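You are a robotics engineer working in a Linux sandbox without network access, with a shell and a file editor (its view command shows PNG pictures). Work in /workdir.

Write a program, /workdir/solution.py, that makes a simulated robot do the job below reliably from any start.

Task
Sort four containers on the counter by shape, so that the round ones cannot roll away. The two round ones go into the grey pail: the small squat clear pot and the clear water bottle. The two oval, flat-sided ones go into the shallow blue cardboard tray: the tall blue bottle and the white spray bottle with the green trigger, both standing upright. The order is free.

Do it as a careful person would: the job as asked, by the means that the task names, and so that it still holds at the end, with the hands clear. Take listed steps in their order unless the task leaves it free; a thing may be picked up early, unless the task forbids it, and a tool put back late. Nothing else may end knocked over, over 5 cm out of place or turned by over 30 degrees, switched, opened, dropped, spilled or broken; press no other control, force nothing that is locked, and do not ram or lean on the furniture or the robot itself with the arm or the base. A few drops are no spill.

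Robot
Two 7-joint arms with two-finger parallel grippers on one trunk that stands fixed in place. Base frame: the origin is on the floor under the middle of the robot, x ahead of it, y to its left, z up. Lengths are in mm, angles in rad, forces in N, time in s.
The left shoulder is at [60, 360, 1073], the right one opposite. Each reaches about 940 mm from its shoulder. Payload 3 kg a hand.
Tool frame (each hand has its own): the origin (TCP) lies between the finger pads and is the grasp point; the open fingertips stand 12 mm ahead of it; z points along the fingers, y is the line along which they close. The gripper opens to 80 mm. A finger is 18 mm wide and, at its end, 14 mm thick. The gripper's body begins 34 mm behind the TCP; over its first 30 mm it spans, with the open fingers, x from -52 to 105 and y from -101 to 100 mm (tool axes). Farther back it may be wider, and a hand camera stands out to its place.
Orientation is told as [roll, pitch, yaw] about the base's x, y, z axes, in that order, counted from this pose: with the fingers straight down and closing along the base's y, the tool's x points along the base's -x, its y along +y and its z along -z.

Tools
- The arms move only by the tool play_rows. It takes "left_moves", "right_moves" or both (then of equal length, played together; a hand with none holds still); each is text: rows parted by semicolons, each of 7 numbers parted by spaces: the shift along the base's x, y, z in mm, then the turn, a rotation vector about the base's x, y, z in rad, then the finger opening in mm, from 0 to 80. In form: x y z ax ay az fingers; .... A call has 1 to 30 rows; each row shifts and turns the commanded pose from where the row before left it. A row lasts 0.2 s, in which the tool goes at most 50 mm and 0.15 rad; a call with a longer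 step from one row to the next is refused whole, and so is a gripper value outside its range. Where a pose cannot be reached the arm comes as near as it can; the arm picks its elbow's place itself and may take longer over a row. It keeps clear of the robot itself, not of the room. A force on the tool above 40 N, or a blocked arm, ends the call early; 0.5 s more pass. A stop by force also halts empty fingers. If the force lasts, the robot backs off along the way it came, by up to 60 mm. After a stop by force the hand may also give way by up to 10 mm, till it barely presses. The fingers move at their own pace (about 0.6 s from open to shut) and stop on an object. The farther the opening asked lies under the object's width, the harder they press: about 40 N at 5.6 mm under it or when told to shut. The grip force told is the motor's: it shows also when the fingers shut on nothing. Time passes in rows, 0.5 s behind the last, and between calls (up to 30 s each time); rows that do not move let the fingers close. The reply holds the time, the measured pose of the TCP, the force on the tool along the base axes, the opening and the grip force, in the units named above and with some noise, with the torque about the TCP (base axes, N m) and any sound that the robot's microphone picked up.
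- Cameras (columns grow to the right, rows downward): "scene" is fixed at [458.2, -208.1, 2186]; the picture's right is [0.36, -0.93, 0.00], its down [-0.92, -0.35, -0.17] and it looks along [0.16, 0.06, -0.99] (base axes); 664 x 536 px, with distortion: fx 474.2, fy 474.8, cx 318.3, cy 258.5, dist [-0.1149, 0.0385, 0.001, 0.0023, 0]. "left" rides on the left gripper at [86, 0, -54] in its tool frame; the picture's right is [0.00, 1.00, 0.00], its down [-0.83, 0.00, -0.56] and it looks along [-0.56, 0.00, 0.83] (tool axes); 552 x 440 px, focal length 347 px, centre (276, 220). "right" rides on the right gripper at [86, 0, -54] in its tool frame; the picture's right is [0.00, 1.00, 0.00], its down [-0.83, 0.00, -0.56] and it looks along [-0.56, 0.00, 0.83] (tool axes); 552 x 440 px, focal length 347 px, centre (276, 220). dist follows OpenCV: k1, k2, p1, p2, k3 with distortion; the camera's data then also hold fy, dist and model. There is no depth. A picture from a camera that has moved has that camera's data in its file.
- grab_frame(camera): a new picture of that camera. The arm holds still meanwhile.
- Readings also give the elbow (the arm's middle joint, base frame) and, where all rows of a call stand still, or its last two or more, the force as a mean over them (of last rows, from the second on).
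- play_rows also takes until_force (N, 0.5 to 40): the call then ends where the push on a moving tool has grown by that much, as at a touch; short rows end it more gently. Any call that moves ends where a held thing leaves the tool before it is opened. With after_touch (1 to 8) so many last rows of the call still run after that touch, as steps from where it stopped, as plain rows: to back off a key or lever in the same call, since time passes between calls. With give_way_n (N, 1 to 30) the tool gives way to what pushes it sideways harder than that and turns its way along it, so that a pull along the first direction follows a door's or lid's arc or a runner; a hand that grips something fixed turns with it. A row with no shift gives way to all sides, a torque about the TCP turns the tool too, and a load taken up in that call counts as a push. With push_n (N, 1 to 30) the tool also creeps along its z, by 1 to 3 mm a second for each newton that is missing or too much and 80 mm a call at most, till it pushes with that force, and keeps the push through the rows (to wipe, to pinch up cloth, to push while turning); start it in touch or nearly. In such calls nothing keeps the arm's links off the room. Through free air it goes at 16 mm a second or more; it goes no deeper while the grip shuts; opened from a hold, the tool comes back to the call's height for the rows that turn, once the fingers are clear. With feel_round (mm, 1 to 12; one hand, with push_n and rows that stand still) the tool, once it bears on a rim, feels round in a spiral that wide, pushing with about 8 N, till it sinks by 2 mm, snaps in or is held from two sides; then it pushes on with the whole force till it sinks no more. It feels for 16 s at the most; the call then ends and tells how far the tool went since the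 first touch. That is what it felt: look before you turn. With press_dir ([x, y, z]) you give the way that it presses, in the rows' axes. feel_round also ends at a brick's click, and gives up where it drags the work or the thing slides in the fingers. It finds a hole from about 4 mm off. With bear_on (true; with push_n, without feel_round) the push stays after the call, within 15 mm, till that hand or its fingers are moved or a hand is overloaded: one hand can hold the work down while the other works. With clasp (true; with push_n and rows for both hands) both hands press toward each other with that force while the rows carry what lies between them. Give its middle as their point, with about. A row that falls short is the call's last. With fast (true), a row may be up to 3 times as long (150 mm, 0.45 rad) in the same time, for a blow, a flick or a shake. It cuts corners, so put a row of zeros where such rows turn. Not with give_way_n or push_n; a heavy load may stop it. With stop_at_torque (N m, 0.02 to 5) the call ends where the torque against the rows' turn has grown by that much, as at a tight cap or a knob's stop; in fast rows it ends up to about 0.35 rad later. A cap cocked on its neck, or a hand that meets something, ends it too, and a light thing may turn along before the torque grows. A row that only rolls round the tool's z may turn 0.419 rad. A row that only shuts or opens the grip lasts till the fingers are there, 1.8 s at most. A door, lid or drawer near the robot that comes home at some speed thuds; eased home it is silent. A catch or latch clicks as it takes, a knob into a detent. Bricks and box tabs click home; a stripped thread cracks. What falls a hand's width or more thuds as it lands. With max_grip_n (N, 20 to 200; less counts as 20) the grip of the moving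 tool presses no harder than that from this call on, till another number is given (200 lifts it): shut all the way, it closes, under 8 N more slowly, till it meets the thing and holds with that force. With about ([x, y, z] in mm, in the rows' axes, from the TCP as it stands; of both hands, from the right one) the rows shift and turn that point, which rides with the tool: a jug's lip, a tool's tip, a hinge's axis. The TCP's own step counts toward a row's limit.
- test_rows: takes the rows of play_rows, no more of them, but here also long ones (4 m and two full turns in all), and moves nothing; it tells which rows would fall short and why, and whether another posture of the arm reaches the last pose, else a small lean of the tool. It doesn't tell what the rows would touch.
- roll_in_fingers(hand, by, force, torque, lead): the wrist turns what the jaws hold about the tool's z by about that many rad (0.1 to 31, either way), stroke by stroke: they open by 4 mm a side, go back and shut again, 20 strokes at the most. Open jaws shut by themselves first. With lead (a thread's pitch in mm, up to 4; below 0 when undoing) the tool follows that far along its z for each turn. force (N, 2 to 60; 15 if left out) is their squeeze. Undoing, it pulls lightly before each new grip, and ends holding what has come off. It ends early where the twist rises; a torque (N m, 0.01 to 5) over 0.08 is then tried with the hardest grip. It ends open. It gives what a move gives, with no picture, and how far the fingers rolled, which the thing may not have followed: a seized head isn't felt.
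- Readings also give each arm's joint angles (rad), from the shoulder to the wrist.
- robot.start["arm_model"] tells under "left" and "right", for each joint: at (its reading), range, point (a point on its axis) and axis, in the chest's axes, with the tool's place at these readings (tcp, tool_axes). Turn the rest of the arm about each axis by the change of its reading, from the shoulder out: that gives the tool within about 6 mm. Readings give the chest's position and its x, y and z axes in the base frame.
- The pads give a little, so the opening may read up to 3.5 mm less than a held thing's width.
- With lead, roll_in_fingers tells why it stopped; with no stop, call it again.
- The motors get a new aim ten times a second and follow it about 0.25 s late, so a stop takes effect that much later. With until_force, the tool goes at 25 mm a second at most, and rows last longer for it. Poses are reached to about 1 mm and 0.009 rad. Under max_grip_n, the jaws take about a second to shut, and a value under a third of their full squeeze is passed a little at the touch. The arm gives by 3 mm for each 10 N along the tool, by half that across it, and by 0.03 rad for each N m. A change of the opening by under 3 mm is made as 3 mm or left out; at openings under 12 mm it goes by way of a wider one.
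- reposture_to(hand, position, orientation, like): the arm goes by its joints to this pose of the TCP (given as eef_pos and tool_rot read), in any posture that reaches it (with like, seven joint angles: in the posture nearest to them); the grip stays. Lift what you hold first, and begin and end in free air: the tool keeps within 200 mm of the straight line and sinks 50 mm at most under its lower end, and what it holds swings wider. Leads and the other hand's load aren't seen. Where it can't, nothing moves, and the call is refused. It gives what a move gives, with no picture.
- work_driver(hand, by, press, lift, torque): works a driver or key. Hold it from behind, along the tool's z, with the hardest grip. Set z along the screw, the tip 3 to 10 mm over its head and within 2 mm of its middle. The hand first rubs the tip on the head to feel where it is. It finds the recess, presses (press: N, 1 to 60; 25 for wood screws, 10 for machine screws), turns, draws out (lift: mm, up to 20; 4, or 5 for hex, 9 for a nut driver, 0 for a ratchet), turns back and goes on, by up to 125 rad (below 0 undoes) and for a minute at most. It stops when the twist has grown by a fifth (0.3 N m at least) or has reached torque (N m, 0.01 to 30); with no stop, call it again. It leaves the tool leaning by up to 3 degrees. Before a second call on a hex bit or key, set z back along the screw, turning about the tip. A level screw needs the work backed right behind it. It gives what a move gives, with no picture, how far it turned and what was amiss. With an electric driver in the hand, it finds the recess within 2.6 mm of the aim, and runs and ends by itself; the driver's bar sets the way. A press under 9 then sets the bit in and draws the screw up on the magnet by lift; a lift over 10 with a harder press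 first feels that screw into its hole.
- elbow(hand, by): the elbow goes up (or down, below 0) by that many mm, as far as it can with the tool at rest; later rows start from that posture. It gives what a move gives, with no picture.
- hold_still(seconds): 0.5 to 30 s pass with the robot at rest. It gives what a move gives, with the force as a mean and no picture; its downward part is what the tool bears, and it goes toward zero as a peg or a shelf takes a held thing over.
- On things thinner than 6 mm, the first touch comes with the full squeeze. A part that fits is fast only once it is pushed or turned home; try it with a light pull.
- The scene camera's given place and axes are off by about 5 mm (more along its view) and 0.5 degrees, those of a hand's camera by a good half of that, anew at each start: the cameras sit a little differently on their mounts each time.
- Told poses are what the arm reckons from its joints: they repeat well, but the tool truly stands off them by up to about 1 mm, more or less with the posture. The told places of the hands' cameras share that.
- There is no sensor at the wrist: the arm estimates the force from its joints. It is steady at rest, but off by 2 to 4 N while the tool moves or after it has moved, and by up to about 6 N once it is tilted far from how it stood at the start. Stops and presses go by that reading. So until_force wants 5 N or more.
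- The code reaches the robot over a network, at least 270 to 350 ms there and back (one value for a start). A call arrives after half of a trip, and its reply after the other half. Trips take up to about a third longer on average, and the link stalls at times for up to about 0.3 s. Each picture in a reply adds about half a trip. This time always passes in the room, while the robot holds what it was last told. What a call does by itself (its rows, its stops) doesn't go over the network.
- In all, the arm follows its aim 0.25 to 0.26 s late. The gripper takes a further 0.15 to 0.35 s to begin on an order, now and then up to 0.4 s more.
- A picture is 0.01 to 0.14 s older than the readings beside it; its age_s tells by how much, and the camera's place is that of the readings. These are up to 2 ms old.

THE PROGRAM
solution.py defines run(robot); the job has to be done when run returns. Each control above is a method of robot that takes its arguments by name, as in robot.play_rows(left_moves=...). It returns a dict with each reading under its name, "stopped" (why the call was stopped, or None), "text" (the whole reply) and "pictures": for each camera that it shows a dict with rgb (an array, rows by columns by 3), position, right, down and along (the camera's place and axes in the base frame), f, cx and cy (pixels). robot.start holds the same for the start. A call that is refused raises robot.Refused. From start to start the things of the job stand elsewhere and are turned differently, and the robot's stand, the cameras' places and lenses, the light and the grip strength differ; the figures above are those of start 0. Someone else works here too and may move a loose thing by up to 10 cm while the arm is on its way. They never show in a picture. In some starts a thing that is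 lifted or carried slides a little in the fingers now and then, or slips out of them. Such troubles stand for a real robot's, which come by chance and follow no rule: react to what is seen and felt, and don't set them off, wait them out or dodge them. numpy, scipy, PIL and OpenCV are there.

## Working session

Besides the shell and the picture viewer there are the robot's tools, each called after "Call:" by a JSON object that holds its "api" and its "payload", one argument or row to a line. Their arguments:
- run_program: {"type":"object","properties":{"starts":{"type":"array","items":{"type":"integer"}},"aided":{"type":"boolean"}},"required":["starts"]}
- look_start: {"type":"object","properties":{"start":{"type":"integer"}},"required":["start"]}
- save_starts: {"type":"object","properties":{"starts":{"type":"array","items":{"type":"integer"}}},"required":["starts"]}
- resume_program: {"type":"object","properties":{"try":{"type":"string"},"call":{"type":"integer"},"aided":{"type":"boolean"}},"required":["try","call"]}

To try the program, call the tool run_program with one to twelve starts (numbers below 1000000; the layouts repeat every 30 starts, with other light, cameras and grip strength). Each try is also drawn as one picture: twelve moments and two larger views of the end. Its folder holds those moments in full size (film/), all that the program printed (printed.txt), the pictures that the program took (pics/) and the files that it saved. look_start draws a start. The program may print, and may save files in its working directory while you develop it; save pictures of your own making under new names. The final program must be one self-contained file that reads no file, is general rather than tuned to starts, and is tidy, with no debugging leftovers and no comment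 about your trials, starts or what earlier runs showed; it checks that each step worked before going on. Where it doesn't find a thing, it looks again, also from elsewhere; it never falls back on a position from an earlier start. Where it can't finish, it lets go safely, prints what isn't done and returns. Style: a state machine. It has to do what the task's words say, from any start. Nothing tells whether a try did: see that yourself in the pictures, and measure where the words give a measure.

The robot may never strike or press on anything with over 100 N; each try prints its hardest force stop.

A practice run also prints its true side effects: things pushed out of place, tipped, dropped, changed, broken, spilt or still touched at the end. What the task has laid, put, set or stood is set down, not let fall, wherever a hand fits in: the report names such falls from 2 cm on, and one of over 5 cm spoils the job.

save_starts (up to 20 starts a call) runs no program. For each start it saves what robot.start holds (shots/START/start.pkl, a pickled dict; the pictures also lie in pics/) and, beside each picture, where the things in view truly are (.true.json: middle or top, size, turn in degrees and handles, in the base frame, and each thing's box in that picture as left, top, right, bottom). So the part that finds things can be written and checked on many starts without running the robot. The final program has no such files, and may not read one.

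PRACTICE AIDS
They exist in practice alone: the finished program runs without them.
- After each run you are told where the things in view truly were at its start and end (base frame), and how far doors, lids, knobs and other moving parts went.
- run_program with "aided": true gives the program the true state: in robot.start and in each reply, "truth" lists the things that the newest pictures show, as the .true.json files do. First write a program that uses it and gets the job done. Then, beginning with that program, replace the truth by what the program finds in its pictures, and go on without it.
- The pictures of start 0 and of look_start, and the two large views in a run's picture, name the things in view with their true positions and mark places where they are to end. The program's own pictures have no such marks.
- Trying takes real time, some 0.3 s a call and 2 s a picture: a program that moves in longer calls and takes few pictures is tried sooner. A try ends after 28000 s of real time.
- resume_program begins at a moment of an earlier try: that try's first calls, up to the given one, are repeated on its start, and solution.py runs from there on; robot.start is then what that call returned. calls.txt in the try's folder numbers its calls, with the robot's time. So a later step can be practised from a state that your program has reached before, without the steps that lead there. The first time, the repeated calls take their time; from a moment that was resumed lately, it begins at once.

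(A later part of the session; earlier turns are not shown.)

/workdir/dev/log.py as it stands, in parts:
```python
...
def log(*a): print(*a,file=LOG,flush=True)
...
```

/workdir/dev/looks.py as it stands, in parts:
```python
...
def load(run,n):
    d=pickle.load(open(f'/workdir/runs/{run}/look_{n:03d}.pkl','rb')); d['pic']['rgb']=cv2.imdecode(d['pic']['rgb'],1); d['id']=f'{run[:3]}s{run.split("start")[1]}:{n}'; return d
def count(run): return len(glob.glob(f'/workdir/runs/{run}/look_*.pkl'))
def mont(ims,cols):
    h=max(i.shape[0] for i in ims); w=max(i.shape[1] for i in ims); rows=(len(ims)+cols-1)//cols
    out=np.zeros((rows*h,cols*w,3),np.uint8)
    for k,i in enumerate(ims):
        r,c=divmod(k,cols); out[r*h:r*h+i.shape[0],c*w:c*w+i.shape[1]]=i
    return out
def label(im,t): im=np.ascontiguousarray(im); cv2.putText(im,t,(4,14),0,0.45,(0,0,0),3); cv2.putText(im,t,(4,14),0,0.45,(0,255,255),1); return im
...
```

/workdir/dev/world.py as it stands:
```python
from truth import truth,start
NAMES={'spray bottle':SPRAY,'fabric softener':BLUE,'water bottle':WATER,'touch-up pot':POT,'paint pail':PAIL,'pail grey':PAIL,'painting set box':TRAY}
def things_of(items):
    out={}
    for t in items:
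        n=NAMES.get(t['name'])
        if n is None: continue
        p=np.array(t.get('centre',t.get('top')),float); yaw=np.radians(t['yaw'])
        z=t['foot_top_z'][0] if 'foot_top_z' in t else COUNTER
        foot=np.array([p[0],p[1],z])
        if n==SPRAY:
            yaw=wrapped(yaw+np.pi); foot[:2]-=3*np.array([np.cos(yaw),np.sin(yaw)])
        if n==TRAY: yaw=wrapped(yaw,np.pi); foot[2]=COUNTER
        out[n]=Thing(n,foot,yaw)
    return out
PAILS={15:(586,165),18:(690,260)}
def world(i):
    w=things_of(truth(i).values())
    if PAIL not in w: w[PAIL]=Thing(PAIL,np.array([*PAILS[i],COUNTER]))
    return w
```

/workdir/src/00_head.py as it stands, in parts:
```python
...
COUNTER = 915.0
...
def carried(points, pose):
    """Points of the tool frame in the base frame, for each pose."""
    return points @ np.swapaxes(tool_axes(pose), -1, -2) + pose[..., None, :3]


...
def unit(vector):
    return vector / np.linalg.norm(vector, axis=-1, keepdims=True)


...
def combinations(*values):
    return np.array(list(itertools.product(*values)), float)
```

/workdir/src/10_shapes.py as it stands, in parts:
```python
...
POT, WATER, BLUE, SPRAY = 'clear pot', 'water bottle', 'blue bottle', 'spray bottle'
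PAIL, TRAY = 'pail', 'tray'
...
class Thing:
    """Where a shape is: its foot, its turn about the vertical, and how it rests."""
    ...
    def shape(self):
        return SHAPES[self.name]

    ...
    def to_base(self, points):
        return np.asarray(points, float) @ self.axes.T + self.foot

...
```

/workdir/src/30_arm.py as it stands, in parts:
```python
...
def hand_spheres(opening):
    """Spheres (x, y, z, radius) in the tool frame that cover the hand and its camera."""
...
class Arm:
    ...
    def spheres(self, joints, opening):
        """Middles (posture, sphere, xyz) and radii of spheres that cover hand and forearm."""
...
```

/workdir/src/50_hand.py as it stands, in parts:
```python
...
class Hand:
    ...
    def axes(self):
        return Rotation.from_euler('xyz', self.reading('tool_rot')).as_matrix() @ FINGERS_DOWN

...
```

```bash
cd /workdir && cat dev/truthscene.py dev/log.py dev/looks.py
```

```text
# ---- dev: truth stands in for vision
class View:
    def __init__(s,picture,opening,spheres): pass
class Scene:
    def __init__(s): s.things={}
    def take_stock(s,views): s.things.update(TRUE); return set(SHAPES)-set(s.things)
    def track(s,view,name): s.things.update(TRUE); return True
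    def watch(s,views,name): s.things[name]=TRUE[name]
    def find_pot_in_pail(s,view): s.things.update(TRUE); return is_inside(TRUE[POT],TRUE[PAIL])
    def measure_slide(s,view,expected): return expected.foot[2]-TRUE[expected.name].foot[2]
    def resting(s,t): return t
    def is_sorted(s,name):
        return {name,CONTAINER[name]}<=set(s.things) and is_inside(s.things[name],s.things[CONTAINER[name]]) and (CONTAINER[name]==PAIL or s.things[name].upright)

# ---- dev: logging
import pickle, time
NAMES={'spray bottle':SPRAY,'fabric softener':BLUE,'water bottle':WATER,'touch-up pot':POT,'paint pail':PAIL,'pail grey':PAIL,'painting set box':TRAY}
TRUE={}; RAW={}; LOG=open('log.txt','w'); EVENTS=[]
def log(*a): print(*a,file=LOG,flush=True)
def note(o):
    for t in o.get('truth',[]):
        n=NAMES.get(t['name'])
        if n is None or (n==TRAY and 'centre' in t): continue
        p=np.array(t.get('centre',t.get('top')),float); yaw=np.radians(t['yaw']); tilt=t.get('tilt',0)
        foot=np.array([p[0],p[1],t['foot_top_z'][0] if 'foot_top_z' in t else COUNTER])
        if n==SPRAY: yaw=wrapped(yaw+np.pi); foot[:2]-=3*np.array([np.cos(yaw),np.sin(yaw)])
        if n==TRAY: yaw=wrapped(yaw,np.pi)
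        if n==PAIL: foot[2]=COUNTER
        if n==POT and tilt>45: foot[2]=p[2]
        new=Thing(n,foot,yaw,turn('y',np.radians(tilt)) if tilt>12 else np.eye(3)); old=TRUE.get(n)
        if old is not None and (np.linalg.norm(old.foot-new.foot)>3 or old.upright!=new.upright): log('      truth',n,np.round(old.foot),'->',np.round(new.foot),'yaw',round(np.degrees(yaw)),'tilt',tilt)
        TRUE[n]=new; RAW[n]=t
class Spy:
    def __init__(s,r): s.r=r; s.start=r.start; s.Refused=r.Refused; note(r.start); s.n=0; s.calls=0; s.job=None; s.state=''; s.t=0
    def play_rows(s,**k):
        o=s.r.play_rows(**k); s.calls+=1; h='left' if 'left_moves' in k else 'right'; s.t=o['t']
        log('   %d t%.0f'%(s.calls,o['t']),h,o[h+'_eef_pos'],'F',o[h+'_force'],'o',o[h+'_opening'],o[h+'_finger_force'],(o['stopped'] or '')[:90],o.get('heard') or '')
        if o['stopped'] and 'as much as was asked' not in o['stopped']: EVENTS.append('t%.0f %s %s'%(o['t'],s.state,o['stopped'][25:70]))
        note(o); return o
    def grab_frame(s,camera):
        o=s.r.grab_frame(camera=camera); s.calls+=1; note(o); j=s.job; h=[x for x in j.hands if x.side==camera][0]; ot=j.other(h)
        pic=dict(o['pictures'][camera]); pic['rgb']=cv2.imencode('.png',pic['rgb'])[1]
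        pack=lambda d:{n:(t.foot,t.yaw,t.rest) for n,t in d.items()}
        pickle.dump(dict(pic=pic,side=camera,opening=h.opening,pose=h.pose,spheres=ot.arm.spheres(ot.joints[None],ot.opening),state=s.state,call=s.calls,
            name=getattr(j.task,'name',None),truth=pack(TRUE),raw=dict(RAW),belief=pack(j.scene.things)),open('look_%03d.pkl'%s.n,'wb')); log('   %d look'%s.calls,s.n,camera); s.n+=1
        return o
def errors(j):
    out=''
    for n,t in j.scene.things.items():
        if n in TRUE: out+=' %s %.0f'%(n[:2],np.linalg.norm((t.foot-TRUE[n].foot)[:2]))+('/%.0f'%np.degrees(wrapped(t.yaw-TRUE[n].yaw,2*np.pi if n==SPRAY else np.pi)) if n in (SPRAY,BLUE,TRAY) else '')
        else: out+=' %s %s%s'%(n[:2],np.round(t.foot),'' if t.upright else ' lying')
    return out
def run(robot):
    spy=Spy(robot); job=spy.job=Job(spy); trace=[]
    for st in State:
        def wrap(f,nm):
            def g():
                spy.state=nm; t=time.process_time(); log(nm,getattr(job.task,'name',''),getattr(job.task,'goal','')); r=f()
                log('  ->',r.name,'cpu %.1f'%(time.process_time()-t),errors(job))
                if nm=='choose' and job.task: trace.append(' | '+job.task.name[:2]+job.task.hand.side[0].upper()+'%.0f '%job.task.pick.cost); log('  grasp',np.round(job.task.pick.approach.end,2))
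                elif nm!='survey': trace.append({'approach':'a','close_in':'c','grip':'g','carry':'y','set_down':'d','put_back':'P','release':'r','verify':'v','withdraw':'W'}.get(nm,''))
                return r
            return g
        if st is not State.FINISH: setattr(job,st.name.lower(),wrap(getattr(job,st.name.lower()),st.name.lower()))
    job.run()
    print(''.join(trace),EVENTS)
    if POT in RAW and WATER in RAW and PAIL in TRUE: print({n[:2]:(np.round(np.array(RAW[n]['centre'])-TRUE[PAIL].foot).tolist(),RAW[n]['tilt']) for n in (POT,WATER)})
import pickle,glob,cv2,numpy as np,sys
def load(run,n):
    d=pickle.load(open(f'/workdir/runs/{run}/look_{n:03d}.pkl','rb')); d['pic']['rgb']=cv2.imdecode(d['pic']['rgb'],1); d['id']=f'{run[:3]}s{run.split("start")[1]}:{n}'; return d
def count(run): return len(glob.glob(f'/workdir/runs/{run}/look_*.pkl'))
def mont(ims,cols):
    h=max(i.shape[0] for i in ims); w=max(i.shape[1] for i in ims); rows=(len(ims)+cols-1)//cols
    out=np.zeros((rows*h,cols*w,3),np.uint8)
    for k,i in enumerate(ims):
        r,c=divmod(k,cols); out[r*h:r*h+i.shape[0],c*w:c*w+i.shape[1]]=i
    return out
def label(im,t): im=np.ascontiguousarray(im); cv2.putText(im,t,(4,14),0,0.45,(0,0,0),3); cv2.putText(im,t,(4,14),0,0.45,(0,255,255),1); return im
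if __name__=='__main__':
    cols=int(sys.argv[1]); sc=float(sys.argv[2]); ims=[]
    for a in sys.argv[3:]:
        run,ns=a.split(':')
        for n in (range(count(run)) if ns=='all' else map(int,ns.split(','))):
            d=load(run,n); ims.append(label(cv2.resize(d['pic']['rgb'][:,:,::-1],None,fx=sc,fy=sc,interpolation=cv2.INTER_AREA),d['id']+' '+d['state']))
    cv2.imwrite('/workdir/view/m1.png',mont(ims,cols))
```

```bash
cd /workdir && python3 dev/looks.py 4 0.8 017_start11:0,1,2,3 017_start12:0,1,2,3 017_start13:0,1,2,3 017_start14:0,1,2,3 && cp view/m1.png view/a1.png && python3 dev/looks.py 7 0.5 017_start13:all && cp view/m1.png view/a2.png; cat dev/truth.py dev/mock.py
```

```text
import json, glob, pickle, numpy as np
def truth(i):
    out={}
    for c in ('scene','left','right'):
        for t in json.load(open(f'/workdir/shots/{i}/pics/000_{c}.true.json'))['things']:
            n=t['name']
            if n=='lid': n='lid%d'%t['size'][0]
            out[n]=t
    return out
def start(i): return pickle.load(open(f'/workdir/shots/{i}/start.pkl','rb'))
if __name__=='__main__':
    names=set()
    for i in range(20):
        T=truth(i); names|=set(T); s=start(i)
        line=f'{i:2d} '
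        for n in ('spray bottle','fabric softener','water bottle','touch-up pot','paint pail','painting set box'):
            t=T.get(n)
            if t is None: line+=' --- |'; continue
            p=t.get('centre',t.get('top'))
            line+=f"{p[0]:4.0f} {p[1]:4.0f} {p[2]:4.0f} y{t['yaw']:4.0f}|"
        print(line)
    print(names)
    for i in range(20):
        T=truth(i); s=start(i); c=s['pictures']['scene']
        print(i,[T[n]['size'] for n in ('spray bottle','fabric softener','water bottle','touch-up pot','paint pail') if n in T], T['paint pail']['foot_top_z'])
    for i in range(20):
        s=start(i); c=s['pictures']['scene']
        print(i,s['left_eef_pos'],s['right_eef_pos'],s['chest position'],c['position'],c['f'],c['rgb'].shape,s['pictures']['left']['f'],s['pictures']['left']['rgb'].shape, 'dist' in s['pictures']['left'])
"""kinematic mock robot for smoke tests of the truth build: python3 dev/mock.py start [seed]"""
import sys,os,runpy,numpy as np
sys.path.insert(0,'/workdir/dev'); from truth import truth,start
from scipy.spatial.transform import Rotation
os.makedirs('/tmp/mock',exist_ok=True); os.chdir('/tmp/mock')
G=runpy.run_path('/workdir/solution.py'); globals().update({k:v for k,v in G.items() if not k.startswith('__')})
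exec(open('/workdir/dev/world.py').read())
PAILS[6]=(715,190)
INV={SPRAY:'spray bottle',BLUE:'fabric softener',WATER:'water bottle',POT:'touch-up pot',PAIL:'paint pail',TRAY:'painting set box'}
class Mock:
    class Refused(Exception): pass
    def __init__(s,i,rng=None):
        s.r=dict(start(i)); s.w=world(i); s.arms={h:Arm(h,s.r) for h in('left','right')}; s.held={}; s.rng=rng
        if rng is not None: s.shuffle()
        s.r['truth']=s.truth(); s.start=dict(s.r)
    def shuffle(s):
        n=s.rng.choice([POT,WATER,BLUE,SPRAY]); R={POT:33,WATER:32,BLUE:56,SPRAY:56,PAIL:82}
        while True:
            a=s.rng.uniform(0,7); f=s.w[n].foot+s.rng.uniform(50,100)*np.array([np.cos(a),np.sin(a),0])
            if all(np.linalg.norm(f-s.w[m].foot)>R[n]+R[m]+15 for m in R if m!=n) and abs(s.w[TRAY].to_own(f)[1])>110+R[n]+10 and s.w[TRAY].foot[0]-170+R[n]<f[0]<1000: break
        print('moved',n,np.round(s.w[n].foot),np.round(f)); s.w[n]=replace(s.w[n],foot=f)
    def truth(s):
        out=[]
        for n,t in s.w.items():
            if n==TRAY: out.append(dict(name=INV[n],top=list(t.foot),yaw=np.degrees(t.yaw))); continue
            p=t.foot+(3*t.axes[:,0] if n==SPRAY else 0)
            out.append(dict(name=INV[n],centre=list(p),yaw=np.degrees(t.yaw+np.pi*(n==SPRAY)),tilt=0,foot_top_z=[t.foot[2],0]))
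        return out
    def ground(s,t): return COUNTER+(4 if is_inside(t,s.w[PAIL]) else 37 if is_inside(t,s.w[TRAY]) else 0)
    def play_rows(s,left_moves=None,right_moves=None,until_force=None,max_grip_n=None):
        h='left' if left_moves else 'right'; rows=np.array([r.split() for r in (left_moves or right_moves).split(';')],float); r=s.r=dict(s.r); r['stopped']=None
        if len(rows)>30 or np.linalg.norm(rows[:,:3],axis=1).max()>50 or np.linalg.norm(rows[:,3:6],axis=1).max()>0.15: raise s.Refused('rows')
        p=np.array(r[h+'_eef_pos']); R=Rotation.from_euler('xyz',r[h+'_tool_rot']); q=np.array(r[h+'_joint angles'])
        for row in rows:
            p=p+row[:3]; R=Rotation.from_rotvec(row[3:6])*R; A=R.as_matrix()@FINGERS_DOWN
            yaw=np.arctan2(-A[0,1],A[1,1]); z=turn('z',-yaw)@A[:,2]; pose=np.array([*p,yaw,np.arctan2(z[0],-z[2])])
            c,room=s.arms[h].follow(q,np.array([[pose,pose]])); q=c[0,-1]
            if room[0]<0: print('   OUT OF REACH',h,np.round(pose,2),room)
            if row[6]>0:
                if h in s.held: t=s.w[s.held.pop(h).thing.name]; s.w[t.name]=replace(t,foot=np.r_[t.foot[:2],s.ground(t)])
                r[h+'_opening']=row[6]
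            elif h not in s.held:
                r[h+'_opening']=0
                for n in CONTAINER:
                    if np.linalg.norm(s.w[n].to_base((0,0,GRIPS[n].heights[0]))-p)<32: s.held[h]=hold_after(s.w[n],pose); r[h+'_opening']=GRIPS[n].width
            if h in s.held:
                t=s.held[h].at(pose); s.w[t.name]=t
                if until_force and t.foot[2]<s.ground(t): r['stopped']='as much as was asked'; break
        r.update({h+'_eef_pos':np.round(p,1).tolist(),h+'_tool_rot':R.as_euler('xyz').tolist(),h+'_joint angles':q.tolist(),'truth':s.truth(),'t':r['t']+0.2*len(rows)+0.8})
        return r
    def grab_frame(s,camera): return dict(pictures={camera:dict(rgb=np.zeros((2,2,3),np.uint8))},truth=s.truth())
for a in sys.argv[1:]:
    i,*seed=map(int,a.split(':')); print('==',a,flush=True); TRUE.clear(); G['run'](Mock(i,np.random.default_rng(seed[0]) if seed else None))
```

View /workdir/view/a1.png

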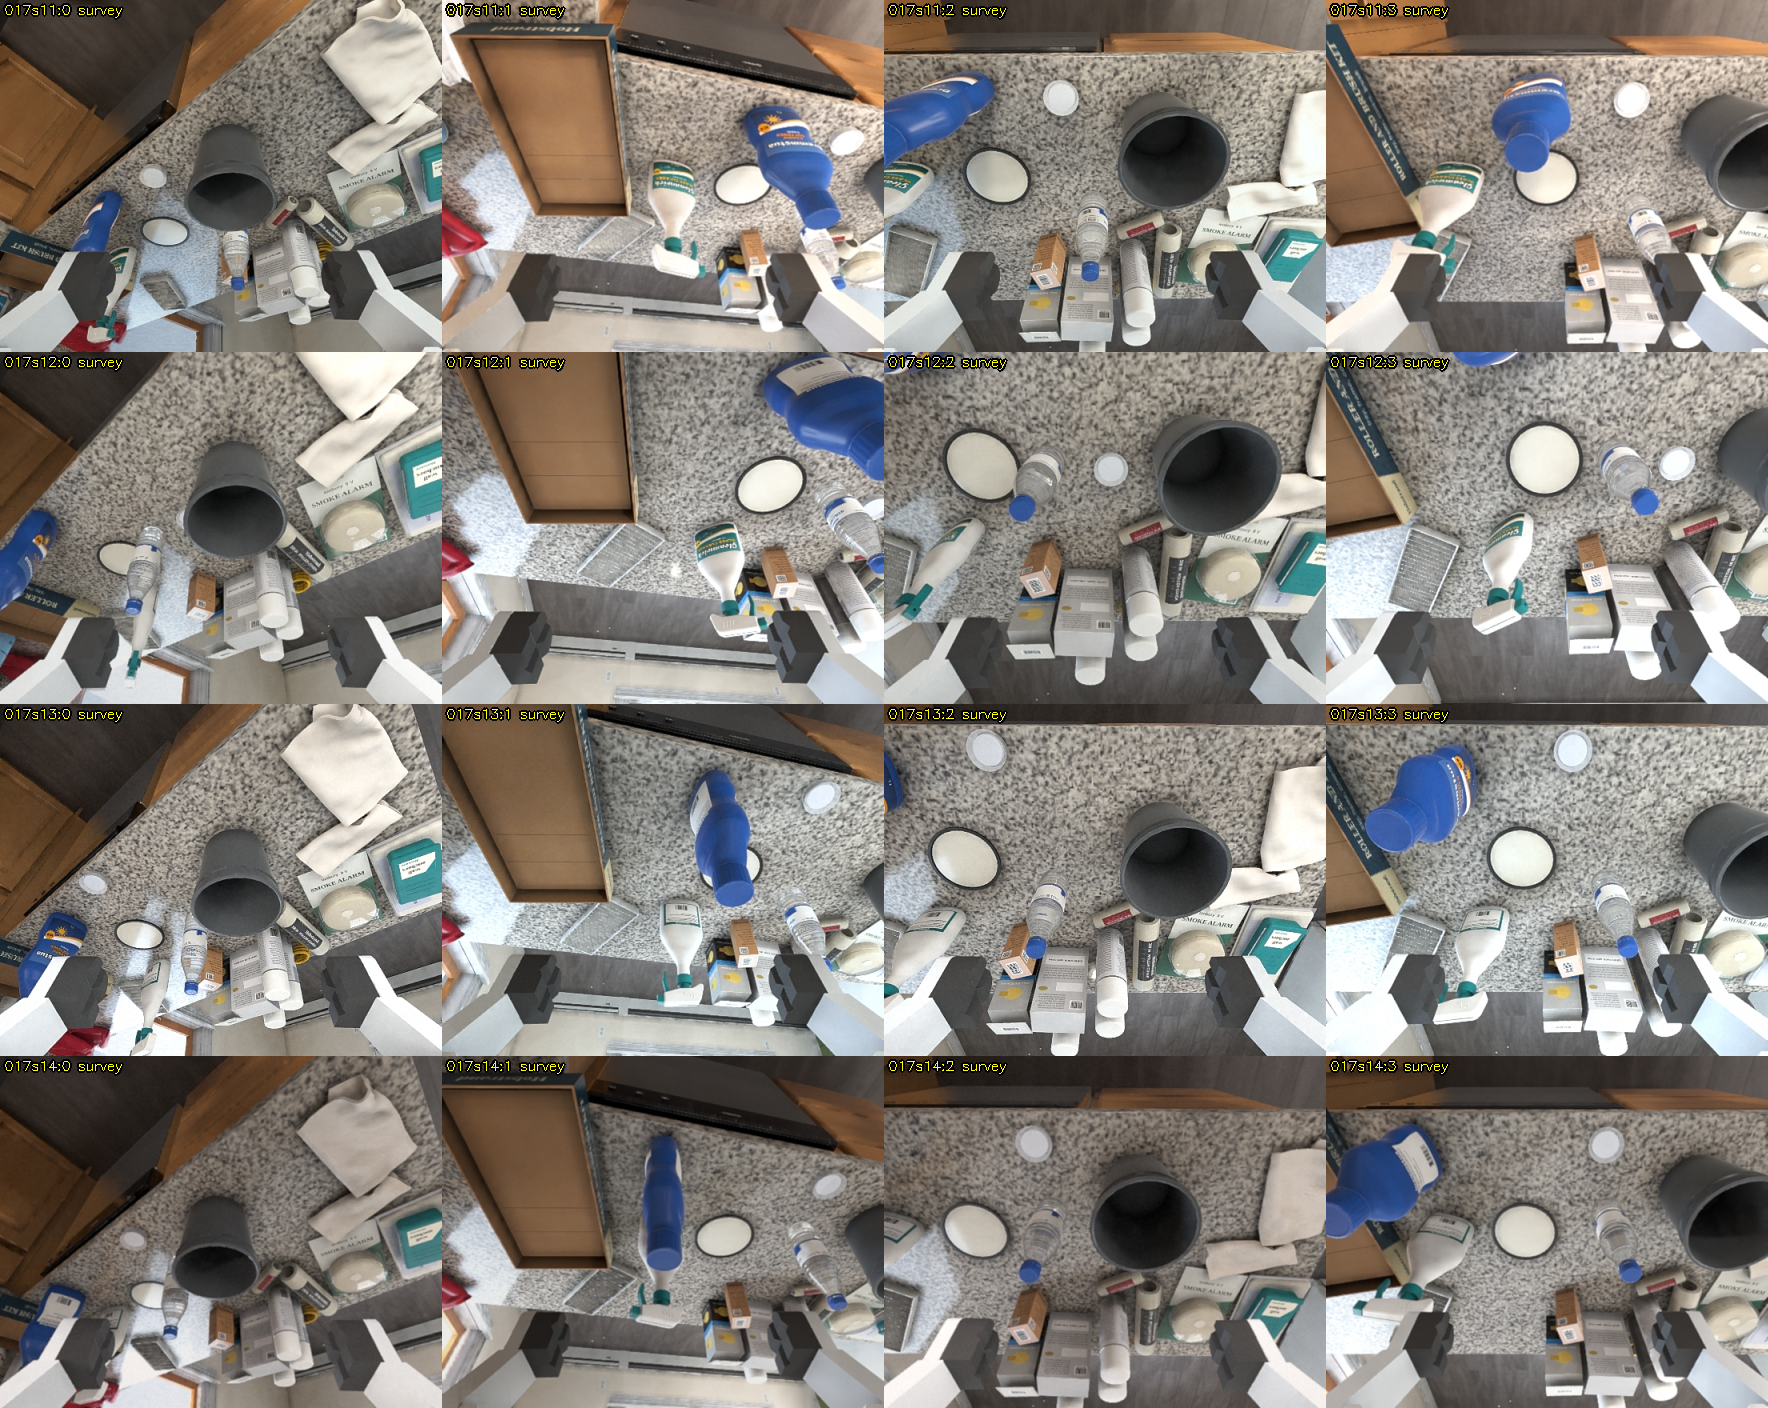

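View /workdir/view/a2.png

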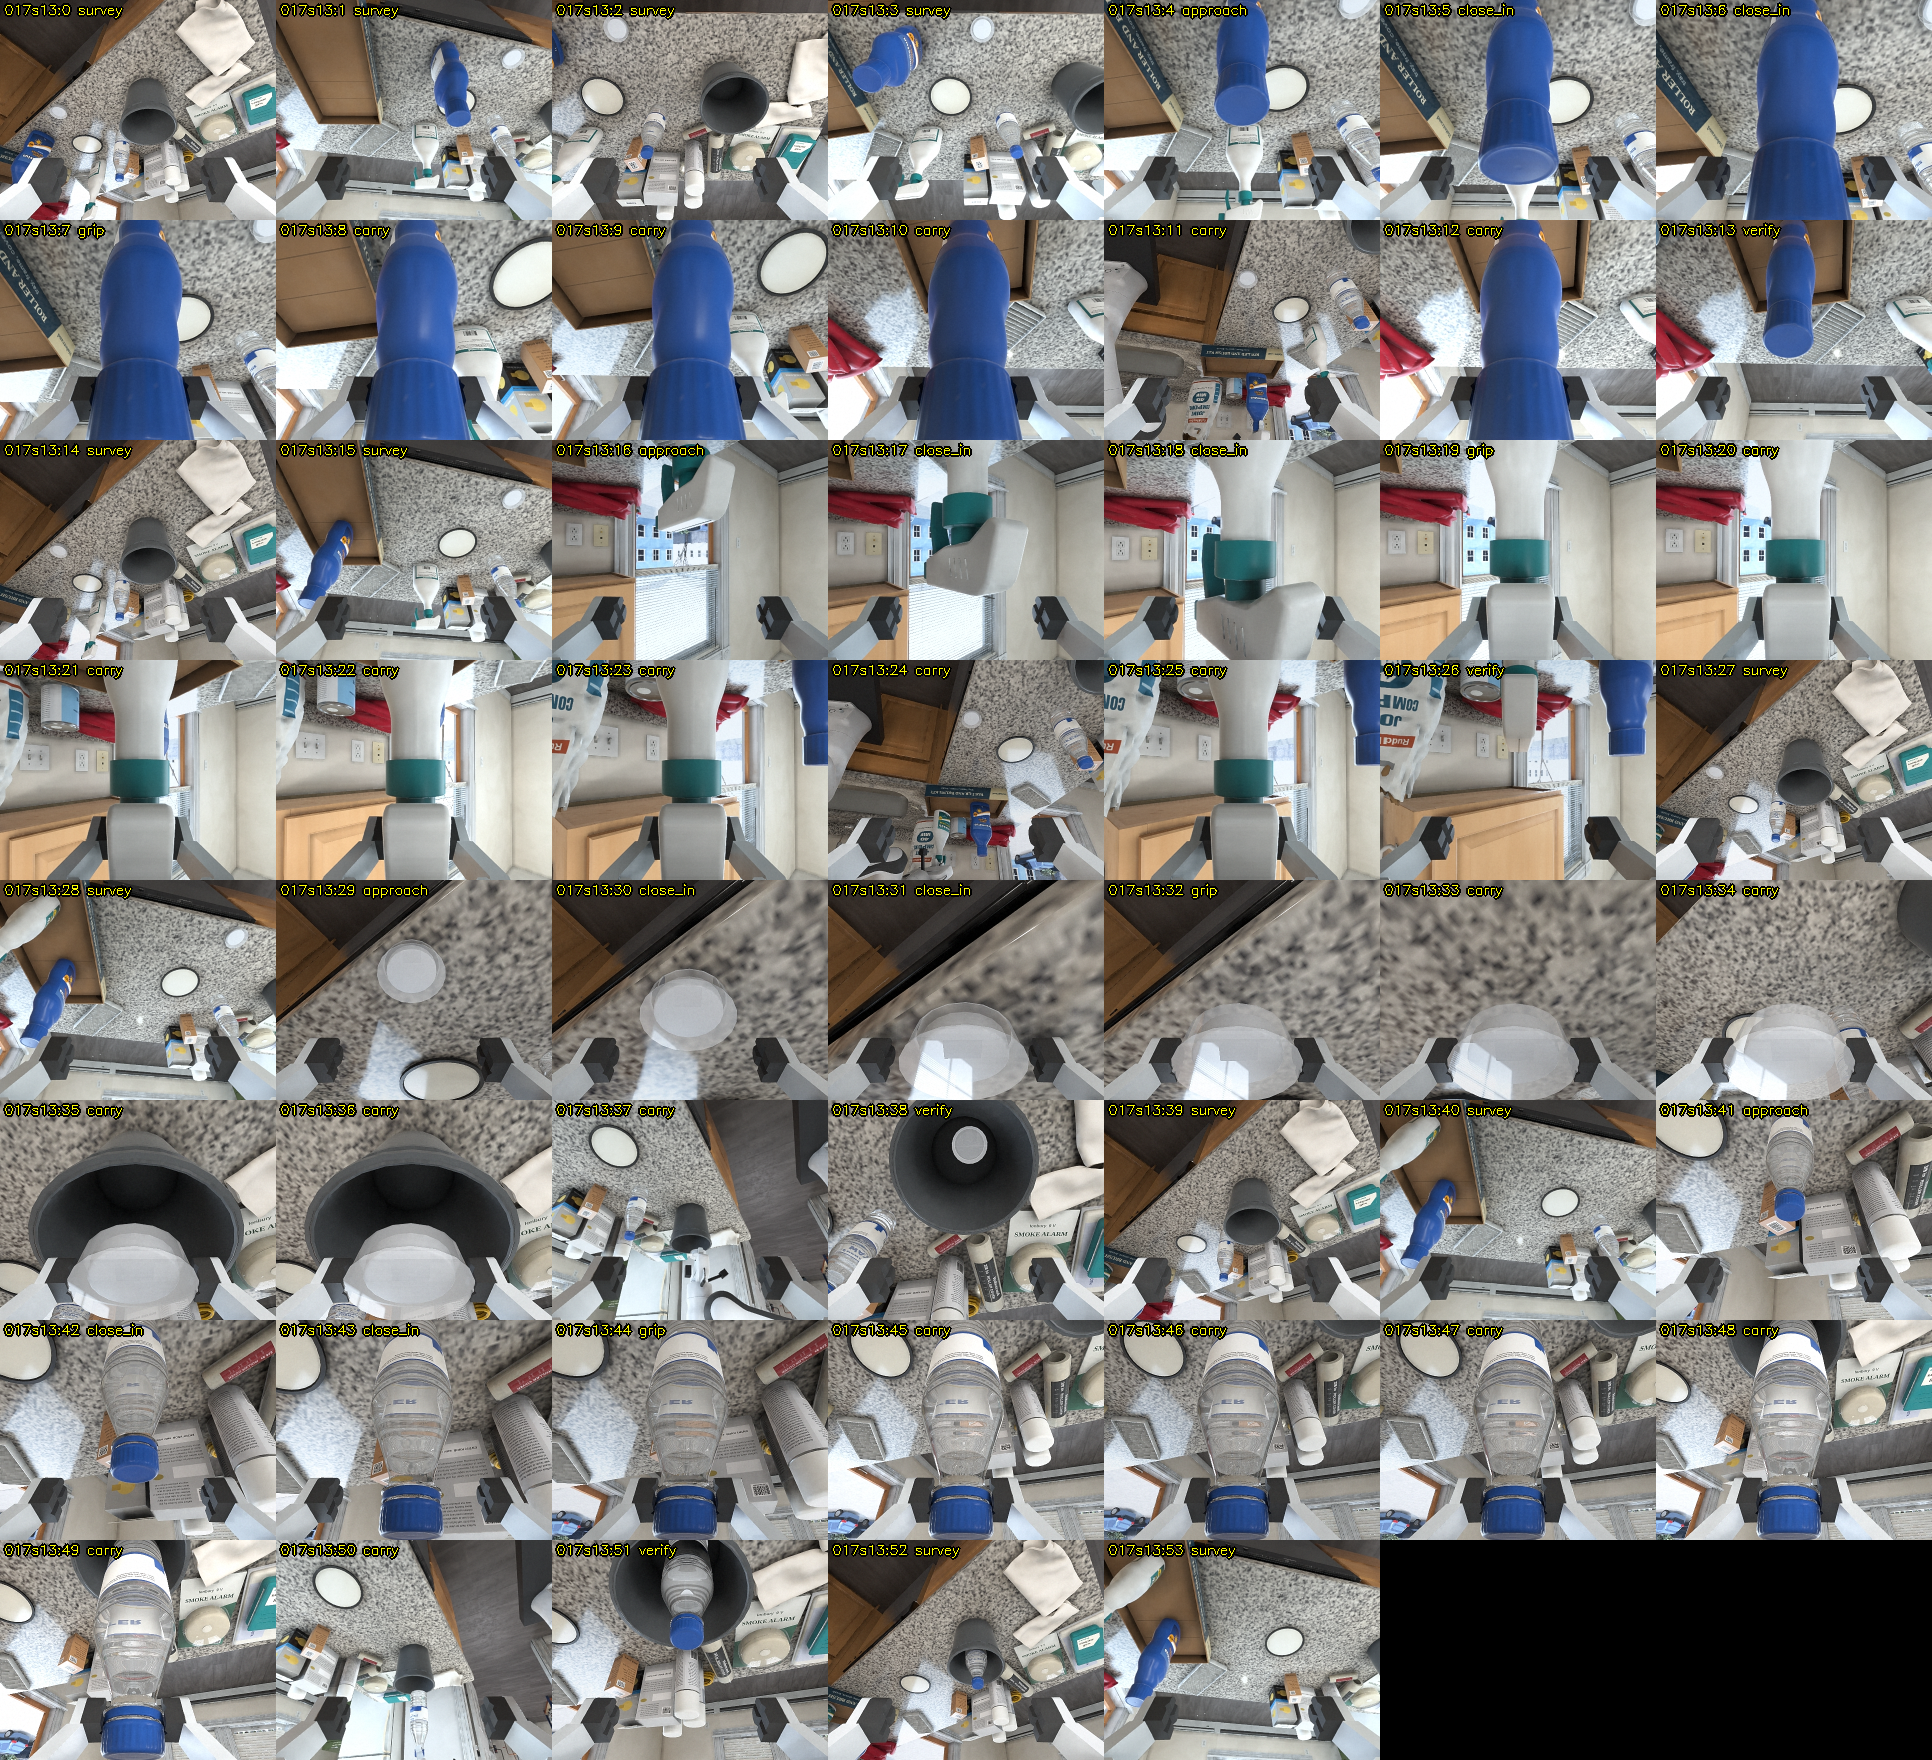

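```bash
cd /workdir && cat > dev/ev0.py <<'EOF'
import sys; sys.path.insert(0,'/workdir/dev')
from looks import *
exec(open('/workdir/src/00_head.py').read()); exec(open('/workdir/src/10_shapes.py').read()); exec(open('/workdir/src/30_arm.py').read())
runs=sorted(r.split('/')[-1] for r in glob.glob('/workdir/runs/01[67]_start*'))
# colour statistics per class under the true pose
import collections
S=collections.defaultdict(list)
for run in runs:
  for n in range(0,count(run),2):
    d=load(run,n); p=d['pic']; A=np.array([p[k] for k in('right','down','along')]); C=np.array(p['position'])
    im=cv2.GaussianBlur(p['rgb'].astype(np.float32),(0,0),1.0); lg=np.log(im+8)
    L=lg.mean(2); rb=lg[...,0]-lg[...,2]; gm=lg[...,1]-(lg[...,0]+lg[...,2])/2
    def px(P):
        q=(P-C)@A.T; u=q[:,0]/q[:,2]*p['f']+p['cx']; v=q[:,1]/q[:,2]*p['f']+p['cy']
        ok=(q[:,2]>20)&(u>0)&(u<551)&(v>0)&(v<320); return v[ok].astype(int),u[ok].astype(int)
    cv,cu=px(combinations(np.arange(560,900,8),np.arange(-400,400,8),(915,)))
    ref=np.median(L[cv,cu]) if len(cv)>300 else np.median(L)
    if len(cv)>300: S['counter'].append((ref,np.median(rb[cv,cu]),np.median(gm[cv,cu])))
    for nm,pt,key in((BLUE,(0,0,250),'bluecap'),(BLUE,(0,0,190),'bluebody'),(WATER,(0,0,208),'watercap'),(SPRAY,(0,0,212),'collar'),(SPRAY,(0,0,140),'spraybody'),(SPRAY,(0,0,255),'head'),(POT,(0,0,12),'pot'),(PAIL,(0,0,60),'pail low'),(PAIL,(0,0,160),'pail top'),(TRAY,(0,0,68),'tray')):
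        if nm not in d['truth']: continue
        t=Thing(nm,*d['truth'][nm]); v,u=px(t.to_base([pt]))
        if len(v): S[key].append((L[v[0],u[0]]-ref,rb[v[0],u[0]],gm[v[0],u[0]]))
np.set_printoptions(precision=2,suppress=True,linewidth=200)
for k,v in S.items():
    q=np.percentile(v,[5,15,50,85,95],axis=0); print(f'{k:10s}',len(v),'L',q[:,0],'r-b',q[:,1],'g-m',q[:,2])
EOF
python3 dev/ev0.py; python3 dev/looks.py 4 0.9 017_start13:29,30,31,38 017_start11:29,30,31,38 017_start17:29,30,31,38 017_start18:29,30,31,38
```

```text
counter    292 L [4.64 4.77 4.95 5.12 5.22] r-b [-0.02  0.    0.06  0.1   0.13] g-m [-0.    0.    0.01  0.02  0.03]
pot        152 L [-0.7  -0.6   0.41  0.5   0.59] r-b [-0.08 -0.05 -0.02  0.01  0.03] g-m [-0.01 -0.01  0.    0.01  0.02]
pail low   114 L [-1.41 -1.26 -0.6  -0.13  0.17] r-b [-0.1  -0.06 -0.02  0.03  0.06] g-m [-0.01 -0.    0.01  0.02  0.04]
pail top   103 L [-1.74 -1.28 -0.83 -0.02  0.47] r-b [-0.09 -0.07 -0.02  0.03  0.08] g-m [-0.02 -0.    0.01  0.03  0.04]
bluecap    46 L [-1.1  -0.82 -0.53 -0.33 -0.21] r-b [-1.04 -0.92 -0.81 -0.67 -0.44] g-m [-0.09 -0.07 -0.06 -0.02  0.18]
bluebody   108 L [-0.93 -0.81 -0.58 -0.28 -0.2 ] r-b [-1.09 -1.01 -0.89 -0.72 -0.53] g-m [-0.1  -0.08 -0.05 -0.02  0.02]
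spraybody  101 L [-0.78 -0.5   0.06  0.35  0.47] r-b [-1.01 -0.8   0.03  0.14  0.22] g-m [-0.08 -0.02  0.01  0.32  0.43]
collar     101 L [-1.11 -0.95 -0.6   0.15  0.35] r-b [-1.1  -1.01 -0.75  0.07  0.17] g-m [-0.02  0.    0.39  0.5   0.52]
head       34 L [-0.43 -0.12  0.2   0.33  0.46] r-b [-0.03  0.    0.06  0.12  0.15] g-m [-0.01 -0.    0.01  0.02  0.02]
watercap   55 L [-0.67 -0.51 -0.3  -0.18 -0.07] r-b [-1.1  -1.04 -0.9  -0.75 -0.51] g-m [-0.09 -0.07 -0.05 -0.03  0.  ]
tray       64 L [-0.79 -0.7  -0.51 -0.3  -0.21] r-b [-0.79  0.49  0.57  0.62  0.66] g-m [-0.06  0.01  0.02  0.04  0.05]
```

View /workdir/view/m1.png

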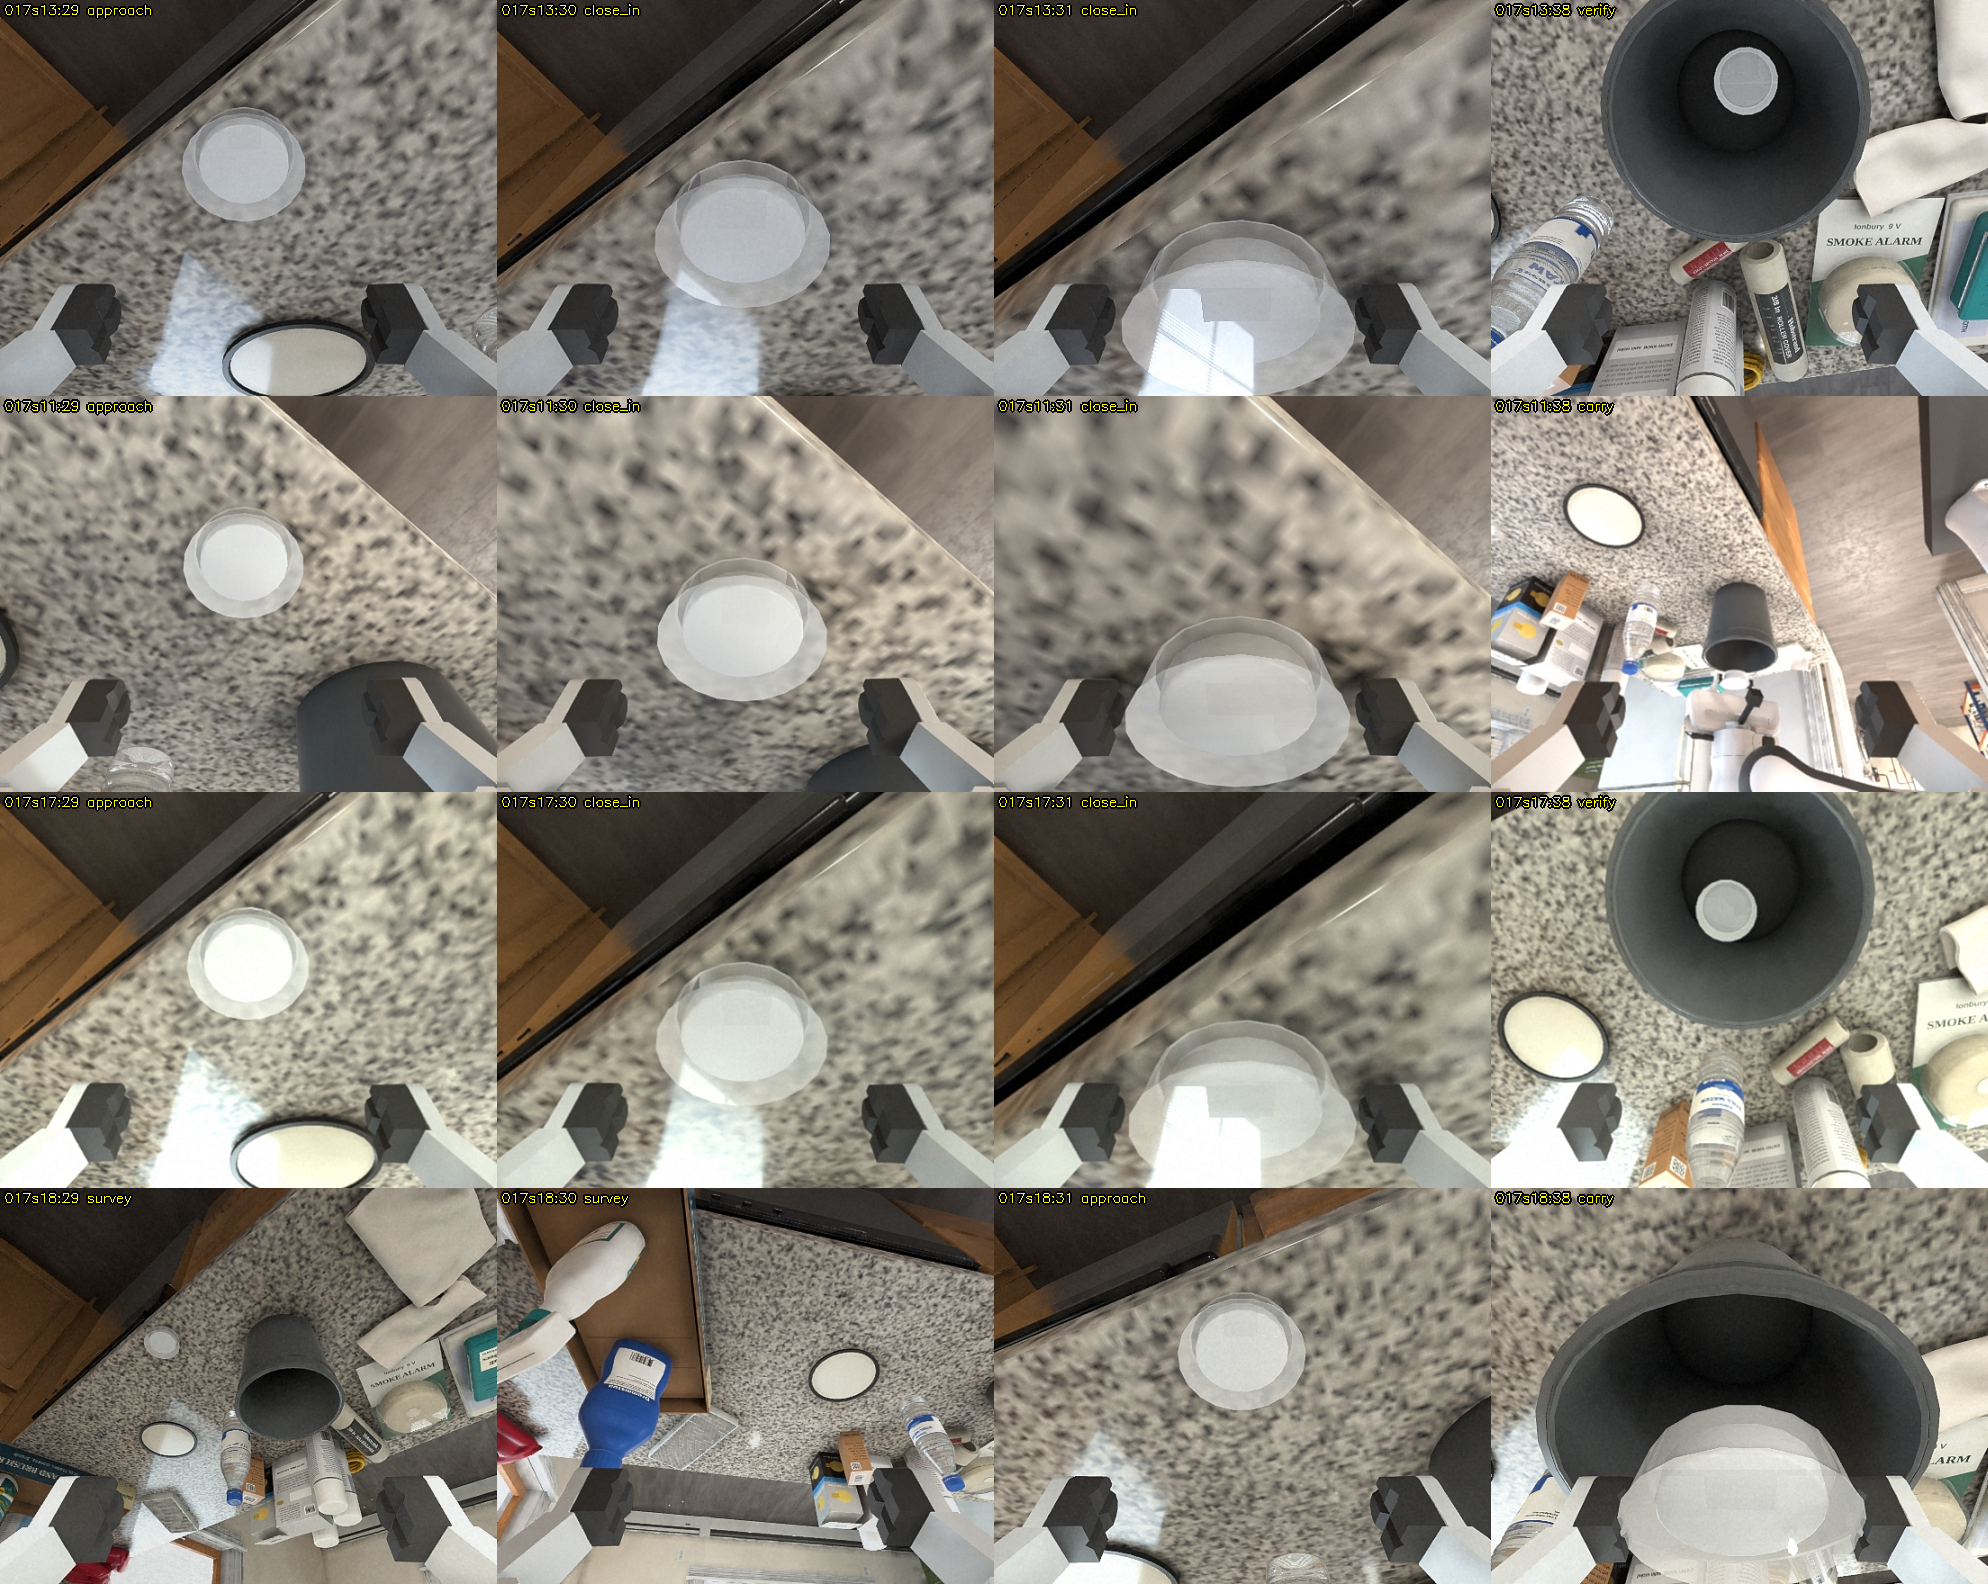

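```bash
cd /workdir && cat > src/20_vision.py <<'EOF'
# ---------------------------------------------------------------- seeing

COLOURS = ('blue', 'green', 'brown', 'dark', 'white')
SPECKLE = 15.0


def ramp(value, low, high):
    return np.clip((value - low) / (high - low), 0, 1)


class View:
    """A picture from a hand's camera, with how much each pixel looks like each colour.

    Spheres (middles, radii) tell where the robot's own arms are; the pixels behind them do not count.
    """

    def __init__(self, picture, spheres):
        self.position = np.array(picture['position'], float)
        self.axes = np.array([picture[axis] for axis in ('right', 'down', 'along')], float)
        self.focal, self.centre = picture['f'], np.array([picture['cx'], picture['cy']])
        self.size = np.array(picture['rgb'].shape[1::-1])
        pixels = np.moveaxis(np.mgrid[:self.size[1]:4, :self.size[0]:4][::-1], 0, -1) + 1.5
        rays = unit(np.dstack([pixels - self.centre, np.full(pixels.shape[:2], self.focal)])) @ self.axes
        free = ~self.hits(rays, *spheres)
        self.free = cv2.resize(free.astype(np.uint8), self.size, interpolation=cv2.INTER_NEAREST) > 0

        # The counter sets the level of brightness and the size of the speckles that have to be ignored.
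        logs = np.log(cv2.GaussianBlur(picture['rgb'].astype(np.float32), (0, 0), 0.7) + 8)
        ranges = (self.position[2] - COUNTER) / np.maximum(-rays[..., 2], 0.2)
        spots = self.position + rays * ranges[..., None]
        counter = free & (spots[..., 0] > 480) & (spots[..., 0] < 950) & (np.abs(spots[..., 1]) < 450)
        counter &= np.ptp(logs[::4, ::4], axis=2) < 0.25
        if counter.sum() < 300:
            counter = free
        red, green, blue = np.moveaxis(logs, 2, 0)
        self.light = logs.mean(axis=2) - np.median(logs[::4, ::4][counter].mean(axis=1))
        width = 2 * int(np.clip(self.focal * SPECKLE / np.median(ranges[counter]) / 2, 3, 20)) + 1
        speckle = cv2.getStructuringElement(cv2.MORPH_ELLIPSE, (width, width))
        grey = ramp(np.ptp(logs, axis=2), 0.4, 0.25)
        self.colours = np.stack([
            ramp(blue - np.maximum(red, green), 0.13, 0.35),
            ramp(green - red, 0.2, 0.55) * ramp(blue - green, 0.22, 0.1),
            ramp(red - blue, 0.22, 0.45) * ramp(red - blue, 1.1, 0.8),
            cv2.morphologyEx(grey * ramp(self.light, 0.1, -0.45), cv2.MORPH_OPEN, speckle),
            cv2.morphologyEx(grey * ramp(self.light, -0.45, 0.2), cv2.MORPH_OPEN, speckle)])

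    def hits(self, rays, middles, radii):
        """Which rays meet one of the spheres."""
        offsets = middles - self.position
        tangents = (offsets ** 2).sum(axis=1) - radii ** 2
        return (rays @ offsets[tangents > 0].T > np.sqrt(tangents[tangents > 0])).any(axis=-1)

    def pixels(self, points):
        """Columns and rows of points, and whether the picture shows them."""
        local = (points - self.position) @ self.axes.T
        flat = local[..., :2] * (self.focal / np.maximum(local[..., 2:], 1)) + self.centre
        inside = np.clip(flat, 0, self.size - 1)
        column, row = np.moveaxis(np.rint(inside).astype(int), -1, 0)
        return column, row, (flat == inside).all(axis=-1) & (local[..., 2] > 10) & self.free[row, column]
EOF
cat > dev/vis.py <<'EOF'
import sys; sys.path.insert(0,'/workdir/dev')
from looks import *
import time,os
for f in ('00_head','10_shapes','20_vision','25_scene','30_arm'):
    if os.path.exists(f'/workdir/src/{f}.py'): exec(compile(open(f'/workdir/src/{f}.py').read(),f,'exec'))
RUNS=sorted((r.split('/')[-1] for r in glob.glob('/workdir/runs/01[67]_start*')),key=lambda r:int(r.split('start')[1]))
def view_of(d):
    own=hand_spheres(d['opening']); m,r=d['spheres']
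    v=View(d['pic'],(np.vstack([carried(own[:,:3],d['pose']),m.reshape(-1,3)]),np.r_[own[:,3]+2,r+8])); v.rgb=d['pic']['rgb']; v.id=d['id']; return v
def truth_of(d): return {n:Thing(n,*t) for n,t in d['truth'].items()}
def evim(v):
    c=v.colours; im=np.zeros(c.shape[1:]+(3,))
    for k,col in enumerate([(255,60,0),(0,255,0),(0,110,230),(120,0,120),(255,255,255)]): im+=c[k][...,None]*col
    im[~v.free]=im[~v.free]*0.4+(0,0,70)
    return np.clip(im,0,255).astype(np.uint8)
if __name__=='__main__':
    ims=[]
    for a in sys.argv[3:]:
        run,ns=a.split(':')
        for n in map(int,ns.split(',')):
            d=load(run,n); t=time.time(); v=view_of(d); dt=time.time()-t
            for im in (d['pic']['rgb'][:,:,::-1],evim(v)): ims.append(label(cv2.resize(im,None,fx=float(sys.argv[2]),fy=float(sys.argv[2]),interpolation=cv2.INTER_AREA),d['id']))
    print(dt); cv2.imwrite('/workdir/view/m1.png',mont(ims,int(sys.argv[1])))
EOF
python3 dev/vis.py 6 0.6 017_start13:0,1,2,3,16,17,18,29,30,31,38,42 017_start14:0,1,2 017_start11:0,1,38
```

```text
0.04572486877441406
```

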